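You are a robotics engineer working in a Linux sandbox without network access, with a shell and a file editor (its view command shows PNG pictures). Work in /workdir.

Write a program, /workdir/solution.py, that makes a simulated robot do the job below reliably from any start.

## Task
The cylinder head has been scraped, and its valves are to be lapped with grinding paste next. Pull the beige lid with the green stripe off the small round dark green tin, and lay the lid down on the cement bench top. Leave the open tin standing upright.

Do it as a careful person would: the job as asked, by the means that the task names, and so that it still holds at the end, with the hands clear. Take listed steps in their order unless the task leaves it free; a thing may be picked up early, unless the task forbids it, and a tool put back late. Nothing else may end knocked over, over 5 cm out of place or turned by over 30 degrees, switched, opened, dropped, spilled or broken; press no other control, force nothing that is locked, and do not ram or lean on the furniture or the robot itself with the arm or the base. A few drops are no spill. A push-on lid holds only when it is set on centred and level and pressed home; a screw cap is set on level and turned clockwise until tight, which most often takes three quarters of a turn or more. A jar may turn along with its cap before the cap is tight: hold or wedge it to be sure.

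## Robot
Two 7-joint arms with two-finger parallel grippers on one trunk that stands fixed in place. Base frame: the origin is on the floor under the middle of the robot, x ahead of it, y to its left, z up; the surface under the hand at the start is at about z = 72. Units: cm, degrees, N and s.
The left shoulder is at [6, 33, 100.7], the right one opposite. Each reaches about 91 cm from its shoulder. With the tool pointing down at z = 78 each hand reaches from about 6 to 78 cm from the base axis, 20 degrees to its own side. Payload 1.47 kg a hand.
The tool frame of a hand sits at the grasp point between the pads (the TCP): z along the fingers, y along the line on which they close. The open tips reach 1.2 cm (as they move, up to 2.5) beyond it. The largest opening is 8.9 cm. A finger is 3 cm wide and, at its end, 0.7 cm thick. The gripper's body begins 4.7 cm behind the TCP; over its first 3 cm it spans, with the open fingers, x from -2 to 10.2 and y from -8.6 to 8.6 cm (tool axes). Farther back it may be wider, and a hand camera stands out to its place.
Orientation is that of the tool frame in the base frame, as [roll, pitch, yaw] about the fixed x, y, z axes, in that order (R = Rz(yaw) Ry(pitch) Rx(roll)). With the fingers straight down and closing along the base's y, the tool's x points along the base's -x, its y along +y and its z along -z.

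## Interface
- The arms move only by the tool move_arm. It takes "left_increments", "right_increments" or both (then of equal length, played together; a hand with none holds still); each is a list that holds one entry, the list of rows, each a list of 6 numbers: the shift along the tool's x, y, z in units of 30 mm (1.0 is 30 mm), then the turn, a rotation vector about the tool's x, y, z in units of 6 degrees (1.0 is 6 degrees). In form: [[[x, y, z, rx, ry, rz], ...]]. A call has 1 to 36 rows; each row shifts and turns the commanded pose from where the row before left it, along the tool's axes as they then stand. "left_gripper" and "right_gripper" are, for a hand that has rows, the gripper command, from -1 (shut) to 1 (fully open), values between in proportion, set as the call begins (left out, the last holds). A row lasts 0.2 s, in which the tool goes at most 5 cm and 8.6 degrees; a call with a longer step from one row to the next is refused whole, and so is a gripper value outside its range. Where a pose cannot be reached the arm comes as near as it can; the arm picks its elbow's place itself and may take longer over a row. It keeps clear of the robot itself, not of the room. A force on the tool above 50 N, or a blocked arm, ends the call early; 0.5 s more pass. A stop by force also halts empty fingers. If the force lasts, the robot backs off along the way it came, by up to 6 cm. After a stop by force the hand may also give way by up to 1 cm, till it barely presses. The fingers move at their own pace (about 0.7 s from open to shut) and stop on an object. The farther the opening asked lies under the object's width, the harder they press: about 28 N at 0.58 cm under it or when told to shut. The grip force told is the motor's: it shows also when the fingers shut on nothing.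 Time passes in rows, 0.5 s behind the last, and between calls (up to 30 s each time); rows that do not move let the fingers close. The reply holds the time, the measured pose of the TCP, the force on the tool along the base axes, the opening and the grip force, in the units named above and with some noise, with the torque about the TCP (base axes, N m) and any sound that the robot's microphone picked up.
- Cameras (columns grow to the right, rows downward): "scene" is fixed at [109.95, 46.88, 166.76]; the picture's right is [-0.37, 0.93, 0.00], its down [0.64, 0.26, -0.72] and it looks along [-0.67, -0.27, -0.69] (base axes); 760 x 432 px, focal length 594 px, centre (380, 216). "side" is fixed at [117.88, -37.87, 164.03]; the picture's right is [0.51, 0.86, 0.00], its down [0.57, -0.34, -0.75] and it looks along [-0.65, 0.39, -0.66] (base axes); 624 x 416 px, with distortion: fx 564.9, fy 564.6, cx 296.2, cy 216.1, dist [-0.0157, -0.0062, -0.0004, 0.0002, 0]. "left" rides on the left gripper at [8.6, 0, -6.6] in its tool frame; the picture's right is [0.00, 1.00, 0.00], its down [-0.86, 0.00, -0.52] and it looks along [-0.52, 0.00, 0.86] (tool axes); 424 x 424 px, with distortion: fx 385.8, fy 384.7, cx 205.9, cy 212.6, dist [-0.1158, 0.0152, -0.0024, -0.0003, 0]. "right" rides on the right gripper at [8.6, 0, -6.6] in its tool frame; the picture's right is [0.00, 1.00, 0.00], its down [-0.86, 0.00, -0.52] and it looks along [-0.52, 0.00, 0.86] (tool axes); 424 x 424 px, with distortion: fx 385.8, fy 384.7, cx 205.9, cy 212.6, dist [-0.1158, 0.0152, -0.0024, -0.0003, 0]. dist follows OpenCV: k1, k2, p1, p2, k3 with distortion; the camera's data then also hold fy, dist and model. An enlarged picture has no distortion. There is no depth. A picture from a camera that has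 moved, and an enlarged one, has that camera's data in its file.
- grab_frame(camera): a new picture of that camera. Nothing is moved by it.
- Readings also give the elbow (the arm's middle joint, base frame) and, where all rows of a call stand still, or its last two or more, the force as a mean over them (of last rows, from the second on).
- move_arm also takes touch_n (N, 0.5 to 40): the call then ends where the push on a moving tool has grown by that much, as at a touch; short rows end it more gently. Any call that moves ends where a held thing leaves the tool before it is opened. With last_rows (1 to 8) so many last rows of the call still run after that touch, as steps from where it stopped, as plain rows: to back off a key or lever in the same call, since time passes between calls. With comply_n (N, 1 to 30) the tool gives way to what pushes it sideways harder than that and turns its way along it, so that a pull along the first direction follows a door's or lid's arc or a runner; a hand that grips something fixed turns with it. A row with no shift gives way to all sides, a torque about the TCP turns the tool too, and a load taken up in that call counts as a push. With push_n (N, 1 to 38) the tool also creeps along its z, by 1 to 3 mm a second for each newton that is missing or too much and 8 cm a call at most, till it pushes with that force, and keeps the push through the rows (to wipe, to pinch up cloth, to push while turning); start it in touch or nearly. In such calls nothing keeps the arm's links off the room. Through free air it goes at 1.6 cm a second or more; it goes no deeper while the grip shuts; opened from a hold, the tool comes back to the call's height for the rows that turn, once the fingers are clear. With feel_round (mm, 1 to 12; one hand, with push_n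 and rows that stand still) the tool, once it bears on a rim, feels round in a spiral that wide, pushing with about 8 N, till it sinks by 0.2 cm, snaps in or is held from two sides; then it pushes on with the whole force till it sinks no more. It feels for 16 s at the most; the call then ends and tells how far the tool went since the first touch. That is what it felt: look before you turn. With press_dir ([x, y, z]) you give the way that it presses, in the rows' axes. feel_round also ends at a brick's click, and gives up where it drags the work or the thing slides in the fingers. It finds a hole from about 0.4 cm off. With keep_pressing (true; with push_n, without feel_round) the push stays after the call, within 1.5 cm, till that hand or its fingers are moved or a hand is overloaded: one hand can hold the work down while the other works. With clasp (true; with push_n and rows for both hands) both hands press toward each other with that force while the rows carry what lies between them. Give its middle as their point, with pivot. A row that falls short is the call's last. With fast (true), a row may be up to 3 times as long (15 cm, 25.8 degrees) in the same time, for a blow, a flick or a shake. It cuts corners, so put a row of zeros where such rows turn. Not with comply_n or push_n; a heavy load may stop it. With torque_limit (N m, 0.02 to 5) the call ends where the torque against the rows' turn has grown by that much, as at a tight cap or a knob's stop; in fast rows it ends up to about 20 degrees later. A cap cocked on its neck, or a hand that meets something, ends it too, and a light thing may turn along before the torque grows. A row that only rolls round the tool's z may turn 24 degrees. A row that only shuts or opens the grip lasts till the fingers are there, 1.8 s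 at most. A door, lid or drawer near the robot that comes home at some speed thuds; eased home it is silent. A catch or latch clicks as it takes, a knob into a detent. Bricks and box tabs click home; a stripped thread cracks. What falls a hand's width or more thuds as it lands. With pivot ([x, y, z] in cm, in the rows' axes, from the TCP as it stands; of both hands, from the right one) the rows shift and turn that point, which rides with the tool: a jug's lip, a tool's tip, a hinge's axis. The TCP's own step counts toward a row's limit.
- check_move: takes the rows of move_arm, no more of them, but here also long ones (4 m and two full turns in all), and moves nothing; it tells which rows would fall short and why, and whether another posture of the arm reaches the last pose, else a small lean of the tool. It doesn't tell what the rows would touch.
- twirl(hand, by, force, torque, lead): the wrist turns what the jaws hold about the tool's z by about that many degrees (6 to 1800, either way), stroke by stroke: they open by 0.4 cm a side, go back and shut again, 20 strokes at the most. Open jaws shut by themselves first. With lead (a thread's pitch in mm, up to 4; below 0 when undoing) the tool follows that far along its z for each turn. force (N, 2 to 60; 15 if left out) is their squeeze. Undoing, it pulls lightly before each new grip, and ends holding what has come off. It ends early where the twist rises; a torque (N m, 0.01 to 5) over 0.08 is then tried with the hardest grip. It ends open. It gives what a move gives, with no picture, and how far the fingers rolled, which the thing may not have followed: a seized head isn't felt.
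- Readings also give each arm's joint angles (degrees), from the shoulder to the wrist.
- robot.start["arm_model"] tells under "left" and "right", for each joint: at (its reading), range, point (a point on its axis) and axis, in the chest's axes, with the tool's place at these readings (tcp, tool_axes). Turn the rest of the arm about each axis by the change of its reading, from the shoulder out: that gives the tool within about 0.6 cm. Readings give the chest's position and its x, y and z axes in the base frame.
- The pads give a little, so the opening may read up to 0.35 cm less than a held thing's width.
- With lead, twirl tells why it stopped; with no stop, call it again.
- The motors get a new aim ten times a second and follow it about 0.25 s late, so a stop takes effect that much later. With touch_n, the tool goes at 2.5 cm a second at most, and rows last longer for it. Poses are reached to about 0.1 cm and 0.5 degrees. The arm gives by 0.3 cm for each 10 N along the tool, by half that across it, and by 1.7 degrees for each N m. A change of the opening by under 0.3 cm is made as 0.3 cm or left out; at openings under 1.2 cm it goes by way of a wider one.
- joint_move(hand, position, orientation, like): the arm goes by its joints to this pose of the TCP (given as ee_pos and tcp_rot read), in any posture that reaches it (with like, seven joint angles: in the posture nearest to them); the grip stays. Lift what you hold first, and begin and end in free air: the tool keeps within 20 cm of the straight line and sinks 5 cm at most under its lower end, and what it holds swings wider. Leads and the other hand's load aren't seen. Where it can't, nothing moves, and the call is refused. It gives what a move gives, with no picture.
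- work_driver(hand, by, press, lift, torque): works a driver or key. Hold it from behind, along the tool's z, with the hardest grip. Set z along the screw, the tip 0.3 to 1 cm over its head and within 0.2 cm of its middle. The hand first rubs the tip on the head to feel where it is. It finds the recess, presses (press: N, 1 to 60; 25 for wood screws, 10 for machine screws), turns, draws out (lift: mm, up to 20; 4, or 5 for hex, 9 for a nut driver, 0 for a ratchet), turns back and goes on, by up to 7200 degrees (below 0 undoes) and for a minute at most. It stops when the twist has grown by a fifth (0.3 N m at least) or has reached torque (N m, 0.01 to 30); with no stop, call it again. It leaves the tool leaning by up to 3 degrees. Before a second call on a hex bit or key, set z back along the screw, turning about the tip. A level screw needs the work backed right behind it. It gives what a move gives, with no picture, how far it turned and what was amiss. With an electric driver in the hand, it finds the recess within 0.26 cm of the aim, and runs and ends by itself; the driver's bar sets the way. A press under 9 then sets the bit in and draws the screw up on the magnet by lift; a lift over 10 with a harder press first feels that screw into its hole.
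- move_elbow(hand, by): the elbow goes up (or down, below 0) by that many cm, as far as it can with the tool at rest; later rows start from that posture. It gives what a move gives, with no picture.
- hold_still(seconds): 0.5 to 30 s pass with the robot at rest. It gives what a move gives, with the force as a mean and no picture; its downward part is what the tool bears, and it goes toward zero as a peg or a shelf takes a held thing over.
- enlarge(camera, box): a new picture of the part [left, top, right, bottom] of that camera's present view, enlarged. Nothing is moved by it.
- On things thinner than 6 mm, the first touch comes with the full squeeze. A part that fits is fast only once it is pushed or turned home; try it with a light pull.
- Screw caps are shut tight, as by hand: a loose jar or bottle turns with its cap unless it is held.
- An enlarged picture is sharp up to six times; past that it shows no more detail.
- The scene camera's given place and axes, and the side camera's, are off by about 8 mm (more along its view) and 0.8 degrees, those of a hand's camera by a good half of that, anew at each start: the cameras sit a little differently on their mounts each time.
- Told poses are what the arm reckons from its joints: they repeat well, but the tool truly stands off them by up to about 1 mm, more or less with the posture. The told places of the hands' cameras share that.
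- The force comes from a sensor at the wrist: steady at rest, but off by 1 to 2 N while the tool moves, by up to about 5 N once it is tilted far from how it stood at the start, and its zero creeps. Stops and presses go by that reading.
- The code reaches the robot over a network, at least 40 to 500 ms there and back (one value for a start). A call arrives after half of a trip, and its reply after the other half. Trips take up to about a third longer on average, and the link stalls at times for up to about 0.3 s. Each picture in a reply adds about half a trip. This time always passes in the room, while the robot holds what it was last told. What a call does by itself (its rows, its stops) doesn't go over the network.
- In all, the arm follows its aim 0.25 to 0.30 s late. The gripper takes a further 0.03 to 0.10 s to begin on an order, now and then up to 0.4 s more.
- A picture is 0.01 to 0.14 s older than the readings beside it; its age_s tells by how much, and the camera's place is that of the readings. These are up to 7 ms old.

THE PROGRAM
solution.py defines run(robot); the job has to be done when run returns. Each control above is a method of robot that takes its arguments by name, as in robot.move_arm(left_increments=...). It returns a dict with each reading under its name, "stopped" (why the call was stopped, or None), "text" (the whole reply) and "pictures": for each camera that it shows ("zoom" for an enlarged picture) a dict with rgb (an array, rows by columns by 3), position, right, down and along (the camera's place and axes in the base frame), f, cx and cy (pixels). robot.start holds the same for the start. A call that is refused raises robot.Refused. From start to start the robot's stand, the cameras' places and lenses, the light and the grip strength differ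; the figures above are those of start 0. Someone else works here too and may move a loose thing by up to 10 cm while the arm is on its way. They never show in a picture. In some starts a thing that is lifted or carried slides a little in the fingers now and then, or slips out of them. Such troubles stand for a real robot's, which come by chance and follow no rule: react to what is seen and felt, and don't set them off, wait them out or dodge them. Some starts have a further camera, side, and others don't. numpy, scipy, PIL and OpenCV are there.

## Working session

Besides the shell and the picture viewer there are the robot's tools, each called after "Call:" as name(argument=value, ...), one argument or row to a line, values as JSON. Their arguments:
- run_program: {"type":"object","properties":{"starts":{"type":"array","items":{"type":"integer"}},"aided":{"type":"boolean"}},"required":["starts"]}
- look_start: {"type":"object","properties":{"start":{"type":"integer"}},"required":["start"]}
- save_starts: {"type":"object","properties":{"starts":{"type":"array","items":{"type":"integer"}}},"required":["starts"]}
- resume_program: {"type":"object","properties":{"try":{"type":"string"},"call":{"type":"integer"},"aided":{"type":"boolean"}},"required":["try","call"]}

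Start 0 reads:
t: 0.0
left_ee_pos: [43.23, 16.57, 103.45]
left_tcp_rot: [179.9, 0.0, 180.0]
left_contact_force: [0.0, 0.0, 0.0]
left_wrist_torque: [0.0, 0.0, 0.0]
left_width: 8.87
left_gripper_force: 0.0
left_joint angles: [39.5, -14.3, -14.0, 120.3, -3.7, 73.7, -153.0]
left_elbow: [5.02, 35.5, 130.3]
right_ee_pos: [41.89, -19.7, 101.85]
right_tcp_rot: [180.0, 0.0, 179.9]
right_contact_force: [0.0, 0.0, 0.0]
right_wrist_torque: [0.0, 0.0, 0.0]
right_width: 8.87
right_gripper_force: 0.0
right_joint angles: [80.4, -30.7, -49.1, 126.0, -23.4, 76.4, -138.6]
right_elbow: [7.91, -45.51, 127.6]
chest position: [0.01, 0.0, 100.69]
chest axes: [[1.0, -0.0002, 0.0], [0.0002, 1.0, 0.0], [0.0, 0.0, 1.0]]
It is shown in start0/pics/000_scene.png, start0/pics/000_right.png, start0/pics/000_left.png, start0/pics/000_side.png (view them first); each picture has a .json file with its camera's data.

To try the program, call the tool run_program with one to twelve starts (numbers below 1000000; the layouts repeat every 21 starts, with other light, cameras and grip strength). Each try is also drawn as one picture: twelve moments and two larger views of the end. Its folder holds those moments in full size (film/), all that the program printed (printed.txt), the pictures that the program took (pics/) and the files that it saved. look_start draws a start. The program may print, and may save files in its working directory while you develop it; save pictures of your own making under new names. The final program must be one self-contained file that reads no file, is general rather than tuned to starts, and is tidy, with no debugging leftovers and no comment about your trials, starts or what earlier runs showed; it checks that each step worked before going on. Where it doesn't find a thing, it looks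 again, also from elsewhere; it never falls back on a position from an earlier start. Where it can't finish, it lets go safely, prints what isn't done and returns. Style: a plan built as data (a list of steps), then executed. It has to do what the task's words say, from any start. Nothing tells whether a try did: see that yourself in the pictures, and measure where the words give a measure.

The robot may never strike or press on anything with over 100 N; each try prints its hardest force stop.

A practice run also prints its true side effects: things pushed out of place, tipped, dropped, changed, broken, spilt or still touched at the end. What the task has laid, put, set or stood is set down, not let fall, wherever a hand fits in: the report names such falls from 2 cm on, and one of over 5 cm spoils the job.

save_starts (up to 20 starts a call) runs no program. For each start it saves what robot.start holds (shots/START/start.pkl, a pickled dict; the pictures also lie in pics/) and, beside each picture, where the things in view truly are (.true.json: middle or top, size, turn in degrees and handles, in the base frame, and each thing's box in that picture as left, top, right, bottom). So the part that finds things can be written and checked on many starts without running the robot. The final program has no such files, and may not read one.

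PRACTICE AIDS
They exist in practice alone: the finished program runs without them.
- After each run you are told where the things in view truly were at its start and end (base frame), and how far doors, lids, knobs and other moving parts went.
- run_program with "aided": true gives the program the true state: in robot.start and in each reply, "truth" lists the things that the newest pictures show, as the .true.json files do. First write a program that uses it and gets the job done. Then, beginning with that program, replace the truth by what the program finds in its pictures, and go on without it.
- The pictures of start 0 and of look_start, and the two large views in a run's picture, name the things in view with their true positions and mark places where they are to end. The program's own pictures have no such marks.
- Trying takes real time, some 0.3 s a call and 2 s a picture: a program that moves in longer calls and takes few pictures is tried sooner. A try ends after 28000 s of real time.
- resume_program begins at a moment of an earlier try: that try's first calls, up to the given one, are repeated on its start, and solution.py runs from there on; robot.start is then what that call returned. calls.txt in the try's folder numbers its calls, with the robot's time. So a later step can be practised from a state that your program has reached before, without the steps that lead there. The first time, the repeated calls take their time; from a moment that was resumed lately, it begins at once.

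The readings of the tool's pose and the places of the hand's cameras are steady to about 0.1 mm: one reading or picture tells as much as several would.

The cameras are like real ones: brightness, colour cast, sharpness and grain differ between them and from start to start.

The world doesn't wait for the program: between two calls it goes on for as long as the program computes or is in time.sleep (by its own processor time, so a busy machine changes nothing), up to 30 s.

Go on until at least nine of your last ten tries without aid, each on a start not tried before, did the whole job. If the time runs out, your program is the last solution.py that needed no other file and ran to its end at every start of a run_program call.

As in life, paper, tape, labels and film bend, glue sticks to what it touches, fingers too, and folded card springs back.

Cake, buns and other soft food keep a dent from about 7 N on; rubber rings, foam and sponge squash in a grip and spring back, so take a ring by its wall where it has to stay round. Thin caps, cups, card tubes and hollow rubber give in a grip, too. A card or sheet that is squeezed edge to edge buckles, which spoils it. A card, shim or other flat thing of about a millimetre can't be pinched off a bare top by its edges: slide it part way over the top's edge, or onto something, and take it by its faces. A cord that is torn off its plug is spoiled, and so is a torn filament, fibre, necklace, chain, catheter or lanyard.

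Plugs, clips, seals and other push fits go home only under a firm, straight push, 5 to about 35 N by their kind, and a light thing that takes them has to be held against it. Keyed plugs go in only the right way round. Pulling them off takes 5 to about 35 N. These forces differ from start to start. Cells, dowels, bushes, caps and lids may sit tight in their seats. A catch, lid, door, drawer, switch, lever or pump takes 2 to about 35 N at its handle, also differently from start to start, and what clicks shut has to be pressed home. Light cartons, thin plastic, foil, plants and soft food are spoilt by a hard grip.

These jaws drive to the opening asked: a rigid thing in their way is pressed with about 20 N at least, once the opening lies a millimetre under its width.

```bash
cd /workdir; ls -laR . | head -50; cat start0/pics/*.json; nproc; python -V
```

```text
.:
total 16
drwxr-xr-x  4 agent agent 4096 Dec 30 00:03 .
drwxr-xr-x 22 root  root  4096 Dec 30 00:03 ..
drwxr-xr-x  2 agent agent 4096 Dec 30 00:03 pics
drwxr-xr-x  3 agent agent 4096 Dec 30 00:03 start0

./pics:
total 8
drwxr-xr-x 2 agent agent 4096 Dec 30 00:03 .
drwxr-xr-x 4 agent agent 4096 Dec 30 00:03 ..

./start0:
total 12
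drwxr-xr-x 3 agent agent 4096 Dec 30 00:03 .
drwxr-xr-x 4 agent agent 4096 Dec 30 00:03 ..
drwxr-xr-x 2 agent agent 4096 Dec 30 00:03 pics

./start0/pics:
total 1208
drwxr-xr-x 2 agent agent   4096 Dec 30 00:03 .
drwxr-xr-x 3 agent agent   4096 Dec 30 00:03 ..
-rw-r--r-- 1 agent agent    273 Jan  1  1970 000_left.json
-rw-r--r-- 1 agent agent 233151 Jan  1  1970 000_left.png
-rw-r--r-- 1 agent agent    268 Jan  1  1970 000_right.json
-rw-r--r-- 1 agent agent 201048 Jan  1  1970 000_right.png
-rw-r--r-- 1 agent agent    194 Jan  1  1970 000_scene.json
-rw-r--r-- 1 agent agent 436465 Jan  1  1970 000_scene.png
-rw-r--r-- 1 agent agent    275 Jan  1  1970 000_side.json
-rw-r--r-- 1 agent agent 334155 Jan  1  1970 000_side.png
{"position": [34.68, 16.62, 110.12], "right": [0.0001, 1.0, 0.0032], "down": [0.8562, -0.0017, 0.5167], "along": [0.5167, 0.0027, -0.8562], "f": 385.8, "cx": 205.9, "cy": 212.6, "fy": 384.7, "dist": [-0.1158, 0.0152, -0.0024, -0.0003, 0], "model": "radial", "age_s": 0.039}{"position": [33.23, -19.7, 108.47], "right": [0.0005, 1.0, 0.0011], "down": [0.856, -0.001, 0.517], "along": [0.517, 0.0007, -0.856], "f": 385.8, "cx": 205.9, "cy": 212.6, "fy": 384.7, "dist": [-0.1158, 0.0152, -0.0024, -0.0003, 0], "model": "radial", "age_s": 0.023}{"position": [109.95, 46.88, 166.76], "right": [-0.3727, 0.928, 0.0], "down": [0.6439, 0.2586, -0.72], "along": [-0.6682, -0.2683, -0.6939], "f": 593.5, "cx": 380.0, "cy": 216.0, "age_s": 0.065}{"position": [117.88, -37.87, 164.03], "right": [0.5132, 0.8583, 0.0], "down": [0.5657, -0.3383, -0.752], "along": [-0.6454, 0.386, -0.6591], "f": 564.9, "cx": 296.2, "cy": 216.1, "fy": 564.6, "dist": [-0.0157, -0.0062, -0.0004, 0.0002, 0], "model": "radial", "age_s": 0.101}2
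Python 3.13.15
```

View /workdir/start0/pics/000_scene.png

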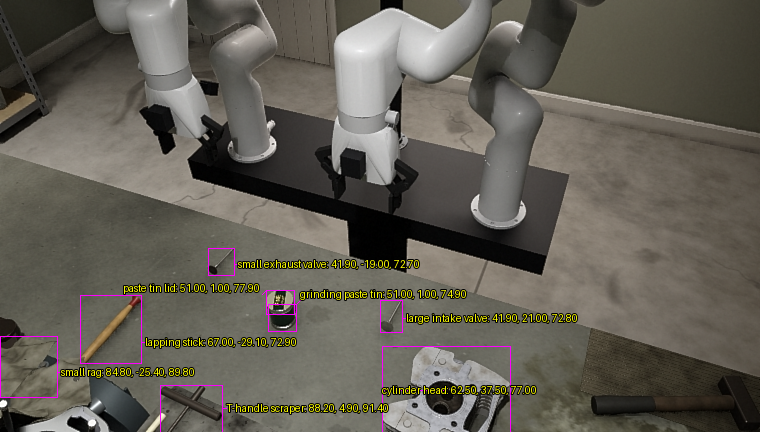

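View /workdir/start0/pics/000_right.png

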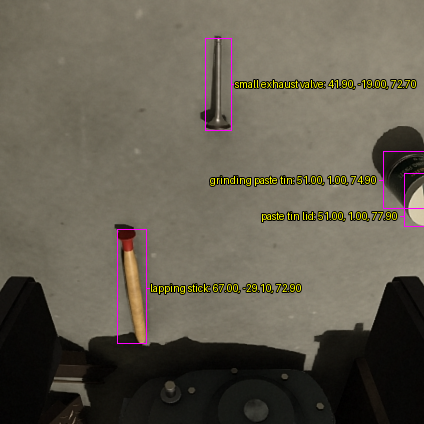

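View /workdir/start0/pics/000_left.png

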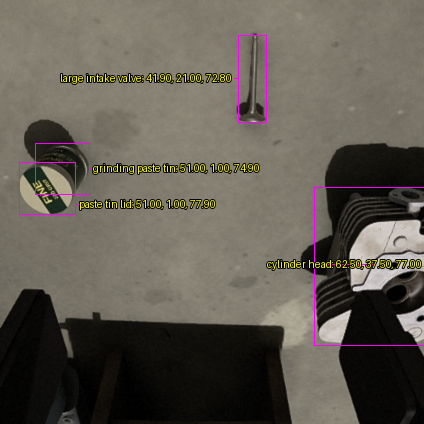

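View /workdir/start0/pics/000_side.png

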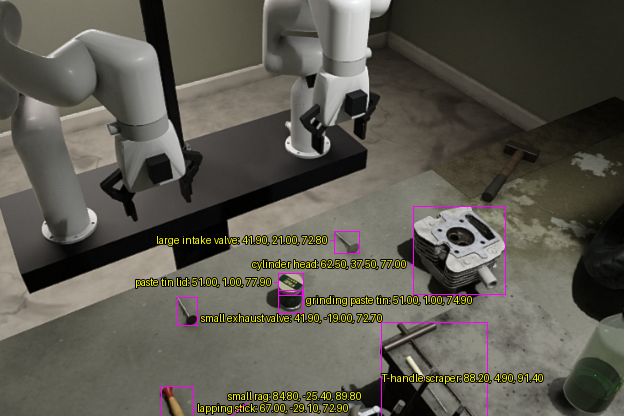

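Call:
save_starts(
  starts=[0,1,2,3,4,5,6,7,8,9,10,11,12,13,14,15,16,17,18,19],
)

```text
shots/0: start.pkl, pics/000_scene.true.json, pics/000_right.true.json, pics/000_left.true.json, pics/000_side.true.json
shots/1: start.pkl, pics/000_scene.true.json, pics/000_right.true.json, pics/000_left.true.json, pics/000_side.true.json
shots/2: start.pkl, pics/000_scene.true.json, pics/000_right.true.json, pics/000_left.true.json, pics/000_side.true.json
shots/3: start.pkl, pics/000_scene.true.json, pics/000_right.true.json, pics/000_left.true.json, pics/000_side.true.json
shots/4: start.pkl, pics/000_scene.true.json, pics/000_right.true.json, pics/000_left.true.json, pics/000_side.true.json
shots/5: start.pkl, pics/000_scene.true.json, pics/000_right.true.json, pics/000_left.true.json, pics/000_side.true.json
shots/6: start.pkl, pics/000_scene.true.json, pics/000_right.true.json, pics/000_left.true.json, pics/000_side.true.json
shots/7: start.pkl, pics/000_scene.true.json, pics/000_right.true.json, pics/000_left.true.json, pics/000_side.true.json
shots/8: start.pkl, pics/000_scene.true.json, pics/000_right.true.json, pics/000_left.true.json, pics/000_side.true.json
shots/9: start.pkl, pics/000_scene.true.json, pics/000_right.true.json, pics/000_left.true.json, pics/000_side.true.json
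shots/10: start.pkl, pics/000_scene.true.json, pics/000_right.true.json, pics/000_left.true.json, pics/000_side.true.json
shots/11: start.pkl, pics/000_scene.true.json, pics/000_right.true.json, pics/000_left.true.json, pics/000_side.true.json
shots/12: start.pkl, pics/000_scene.true.json, pics/000_right.true.json, pics/000_left.true.json, pics/000_side.true.json
shots/13: start.pkl, pics/000_scene.true.json, pics/000_right.true.json, pics/000_left.true.json, pics/000_side.true.json
shots/14: start.pkl, pics/000_scene.true.json, pics/000_right.true.json, pics/000_left.true.json, pics/000_side.true.json
shots/15: start.pkl, pics/000_scene.true.json, pics/000_right.true.json, pics/000_left.true.json, pics/000_side.true.json
shots/16: start.pkl, pics/000_scene.true.json, pics/000_right.true.json, pics/000_left.true.json, pics/000_side.true.json
shots/17: start.pkl, pics/000_scene.true.json, pics/000_right.true.json, pics/000_left.true.json, pics/000_side.true.json
shots/18: start.pkl, pics/000_scene.true.json, pics/000_right.true.json, pics/000_left.true.json, pics/000_side.true.json
shots/19: start.pkl, pics/000_scene.true.json, pics/000_right.true.json, pics/000_left.true.json, pics/000_side.true.json
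```

Call:
save_starts(
  starts=[20,21,22,23,24,25,26,27,28,29,30,31,32,33,34,35,36,37,38,39],
)

```text
shots/20: start.pkl, pics/000_scene.true.json, pics/000_right.true.json, pics/000_left.true.json, pics/000_side.true.json
shots/21: start.pkl, pics/000_scene.true.json, pics/000_right.true.json, pics/000_left.true.json, pics/000_side.true.json
shots/22: start.pkl, pics/000_scene.true.json, pics/000_right.true.json, pics/000_left.true.json, pics/000_side.true.json
shots/23: start.pkl, pics/000_scene.true.json, pics/000_right.true.json, pics/000_left.true.json, pics/000_side.true.json
shots/24: start.pkl, pics/000_scene.true.json, pics/000_right.true.json, pics/000_left.true.json, pics/000_side.true.json
shots/25: start.pkl, pics/000_scene.true.json, pics/000_right.true.json, pics/000_left.true.json, pics/000_side.true.json
shots/26: start.pkl, pics/000_scene.true.json, pics/000_right.true.json, pics/000_left.true.json, pics/000_side.true.json
shots/27: start.pkl, pics/000_scene.true.json, pics/000_right.true.json, pics/000_left.true.json, pics/000_side.true.json
shots/28: start.pkl, pics/000_scene.true.json, pics/000_right.true.json, pics/000_left.true.json, pics/000_side.true.json
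shots/29: start.pkl, pics/000_scene.true.json, pics/000_right.true.json, pics/000_left.true.json, pics/000_side.true.json
shots/30: start.pkl, pics/000_scene.true.json, pics/000_right.true.json, pics/000_left.true.json, pics/000_side.true.json
shots/31: start.pkl, pics/000_scene.true.json, pics/000_right.true.json, pics/000_left.true.json, pics/000_side.true.json
shots/32: start.pkl, pics/000_scene.true.json, pics/000_right.true.json, pics/000_left.true.json, pics/000_side.true.json
shots/33: start.pkl, pics/000_scene.true.json, pics/000_right.true.json, pics/000_left.true.json, pics/000_side.true.json
shots/34: start.pkl, pics/000_scene.true.json, pics/000_right.true.json, pics/000_left.true.json, pics/000_side.true.json
shots/35: start.pkl, pics/000_scene.true.json, pics/000_right.true.json, pics/000_left.true.json, pics/000_side.true.json
shots/36: start.pkl, pics/000_scene.true.json, pics/000_right.true.json, pics/000_left.true.json, pics/000_side.true.json
shots/37: start.pkl, pics/000_scene.true.json, pics/000_right.true.json, pics/000_left.true.json, pics/000_side.true.json
shots/38: start.pkl, pics/000_scene.true.json, pics/000_right.true.json, pics/000_left.true.json, pics/000_side.true.json
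shots/39: start.pkl, pics/000_scene.true.json, pics/000_right.true.json, pics/000_left.true.json, pics/000_side.true.json
```

```bash
cd /workdir; ls shots/0 shots/0/pics; cat shots/0/pics/000_scene.true.json; echo; python -c "
import pickle,pprint
s=pickle.load(open('shots/0/start.pkl','rb'))
for k,v in s.items():
    if k=='pictures':
        for c,p in v.items(): print(c,{a:(b if a!='rgb' else b.shape) for a,b in p.items()})
    else: print(k,':',v)
"
```

```text
shots/0:
pics
start.pkl

shots/0/pics:
000_left.json
000_left.png
000_left.true.json
000_right.json
000_right.png
000_right.true.json
000_scene.json
000_scene.png
000_scene.true.json
000_side.json
000_side.png
000_side.true.json
{"time_s": 0.0, "things": [{"name": "grinding paste tin", "centre": [51.0, 1.0, 74.9], "size": [5.0, 5.0, 5.8], "yaw": -90.0, "tilt": 0, "foot_top_z": [72.0, 77.8], "box": [268, 304, 296, 331]}, {"name": "cement bench top", "top": [53.0, 1.0, 72.0], "size": [112.0, 44.0], "yaw": -90.0}, {"name": "small exhaust valve", "centre": [41.9, -19.0, 72.7], "size": [2.4, 2.4, 7.8], "yaw": -90.0, "tilt": 83, "foot_top_z": [71.1, 74.4], "box": [208, 248, 234, 275]}, {"name": "large intake valve", "centre": [41.9, 21.0, 72.8], "size": [2.8, 2.8, 7.8], "yaw": -90.0, "tilt": 82, "foot_top_z": [70.9, 74.7], "box": [380, 300, 402, 332]}, {"name": "paste tin lid", "centre": [51.0, 1.0, 77.9], "size": [5.5, 5.3, 0.9], "yaw": -90.0, "tilt": 0, "foot_top_z": [77.4, 78.3], "box": [266, 290, 294, 314]}, {"name": "cylinder head", "centre": [62.5, 37.5, 77.0], "size": [17.8, 21.5, 10.0], "yaw": -90.0, "tilt": 0, "foot_top_z": [72.0, 82.0], "box": [382, 346, 510, 432]}, {"name": "lapping stick", "centre": [67.0, -29.1, 72.9], "size": [2.1, 2.1, 18.0], "yaw": -90.0, "tilt": 91, "foot_top_z": [71.3, 74.4], "box":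 [80, 295, 141, 363]}, {"name": "T-handle scraper", "centre": [88.2, 4.9, 91.4], "size": [20.6, 10.0, 1.2], "yaw": 177.0, "tilt": 1, "foot_top_z": [90.6, 92.2], "box": [160, 385, 222, 432]}, {"name": "small rag", "centre": [84.8, -25.4, 89.8], "corners": [[90.9, -28.4, 90.9], [89.0, -20.5, 90.1], [78.7, -22.3, 89.1], [80.9, -29.7, 87.7]], "top_z": 91.6, "own_corners": [[78.7, -22.3, 89.1], [80.9, -29.7, 87.7], [90.9, -28.4, 90.9], [89.0, -20.5, 90.1]], "lies_open": 0.79, "box": [0, 336, 57, 397]}]}
stopped : None
text : t: 0.0
left_ee_pos: [43.23, 16.57, 103.45]
left_tcp_rot: [179.9, 0.0, 180.0]
left_contact_force: [0.0, 0.0, 0.0]
left_wrist_torque: [0.0, 0.0, 0.0]
left_width: 8.87
left_gripper_force: 0.0
left_joint angles: [39.5, -14.3, -14.0, 120.3, -3.7, 73.7, -153.0]
left_elbow: [5.02, 35.5, 130.3]
right_ee_pos: [41.89, -19.7, 101.85]
right_tcp_rot: [180.0, 0.0, 179.9]
right_contact_force: [0.0, 0.0, 0.0]
right_wrist_torque: [0.0, 0.0, 0.0]
right_width: 8.87
right_gripper_force: 0.0
right_joint angles: [80.4, -30.7, -49.1, 126.0, -23.4, 76.4, -138.6]
right_elbow: [7.91, -45.51, 127.6]
chest position: [0.01, 0.0, 100.69]
chest axes: [[1.0, -0.0002, 0.0], [0.0002, 1.0, 0.0], [0.0, 0.0, 1.0]]
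t : 0.0
left_ee_pos : [43.23, 16.57, 103.45]
left_tcp_rot : [179.9, 0.0, 180.0]
left_contact_force : [0.0, 0.0, 0.0]
left_wrist_torque : [0.0, 0.0, 0.0]
left_width : 8.87
left_gripper_force : 0.0
left_joint angles : [39.5, -14.3, -14.0, 120.3, -3.7, 73.7, -153.0]
left_elbow : [5.02, 35.5, 130.3]
right_ee_pos : [41.89, -19.7, 101.85]
right_tcp_rot : [180.0, 0.0, 179.9]
right_contact_force : [0.0, 0.0, 0.0]
right_wrist_torque : [0.0, 0.0, 0.0]
right_width : 8.87
right_gripper_force : 0.0
right_joint angles : [80.4, -30.7, -49.1, 126.0, -23.4, 76.4, -138.6]
right_elbow : [7.91, -45.51, 127.6]
chest position : [0.01, 0.0, 100.69]
chest axes : [[1.0, -0.0002, 0.0], [0.0002, 1.0, 0.0], [0.0, 0.0, 1.0]]
scene {'position': array([109.95,  46.88, 166.76]), 'right': array([-0.3727,  0.928 ,  0.    ]), 'down': array([ 0.6439,  0.2586, -0.72  ]), 'along': array([-0.6682, -0.2683, -0.6939]), 'f': 593.5, 'cx': 380.0, 'cy': 216.0, 'age_s': 0.065, 'rgb': (432, 760, 3)}
right {'position': array([ 33.23, -19.7 , 108.47]), 'right': array([5.0e-04, 1.0e+00, 1.1e-03]), 'down': array([ 0.856, -0.001,  0.517]), 'along': array([ 5.17e-01,  7.00e-04, -8.56e-01]), 'f': 385.8, 'cx': 205.9, 'cy': 212.6, 'fy': 384.7, 'dist': array([-0.1158,  0.0152, -0.0024, -0.0003,  0.    ]), 'model': 'radial', 'age_s': 0.023, 'rgb': (424, 424, 3)}
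left {'position': array([ 34.68,  16.62, 110.12]), 'right': array([1.0e-04, 1.0e+00, 3.2e-03]), 'down': array([ 0.8562, -0.0017,  0.5167]), 'along': array([ 0.5167,  0.0027, -0.8562]), 'f': 385.8, 'cx': 205.9, 'cy': 212.6, 'fy': 384.7, 'dist': array([-0.1158,  0.0152, -0.0024, -0.0003,  0.    ]), 'model': 'radial', 'age_s': 0.039, 'rgb': (424, 424, 3)}
side {'position': array([117.88, -37.87, 164.03]), 'right': array([0.5132, 0.8583, 0.    ]), 'down': array([ 0.5657, -0.3383, -0.752 ]), 'along': array([-0.6454,  0.386 , -0.6591]), 'f': 564.9, 'cx': 296.2, 'cy': 216.1, 'fy': 564.6, 'dist': array([-0.0157, -0.0062, -0.0004,  0.0002,  0.    ]), 'model': 'radial', 'age_s': 0.101, 'rgb': (416, 624, 3)}
arm_model : {'left': {'at': [39.55, -14.34, -13.98, 120.32, -3.67, 73.69, -153.01], 'range': [[-175.0, 175.0], [-116.0, 118.0], [-175.0, 175.0], [-3.0, 181.0], [-175.0, 175.0], [-95.0, 178.0], [-175.0, 175.0]], 'point': [[6.0, 33.0, 0.0], [6.0, 33.0, 0.0], [0.4, 37.62, 28.39], [5.02, 35.46, 29.65], [36.46, 19.98, 27.42], [36.46, 19.98, 27.42], [43.23, 16.55, 17.72]], 'axis': [[0.0, 0.0, -1.0], [0.6367, 0.7711, 0.0], [0.191, -0.1577, -0.9688], [0.4374, 0.8973, -0.0598], [-0.855, 0.4355, 0.2817], [0.4544, 0.8908, 0.0017], [0.0001, -0.0019, 1.0]], 'slides': [False, False, False, False, False, False, False], 'tcp': [43.23, 16.57, 2.74], 'tool_axes': [[-1.0, 0.0005, 0.0001], [0.0005, 1.0, 0.0019], [-0.0001, 0.0019, -1.0]]}, 'right': {'at': [80.35, -30.7, -49.12, 125.98, -23.41, 76.45, -138.6], 'range': [[-175.0, 175.0], [-116.0, 118.0], [-175.0, 175.0], [-3.0, 181.0], [-175.0, 175.0], [-95.0, 178.0], [-175.0, 175.0]], 'point': [[6.0, -33.0, 0.0], [6.0, -33.0, 0.0], [3.49, -47.75, 25.19], [7.9, -45.5, 26.95], [36.18, -24.72, 25.82], [36.18, -24.72, 25.82], [41.89, -19.7, 16.12]], 'axis':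 [[0.0, 0.0, 1.0], [-0.9859, 0.1676, 0.0], [-0.0856, -0.5033, 0.8599], [-0.5362, 0.7506, 0.386], [0.7298, 0.6421, -0.2347], [-0.6606, 0.7508, -0.0003], [-0.0001, -0.0005, -1.0]], 'slides': [False, False, False, False, False, False, False], 'tcp': [41.89, -19.71, 1.14], 'tool_axes': [[-1.0, 0.0009, 0.0001], [0.0009, 1.0, -0.0005], [-0.0001, -0.0005, -1.0]]}}
```

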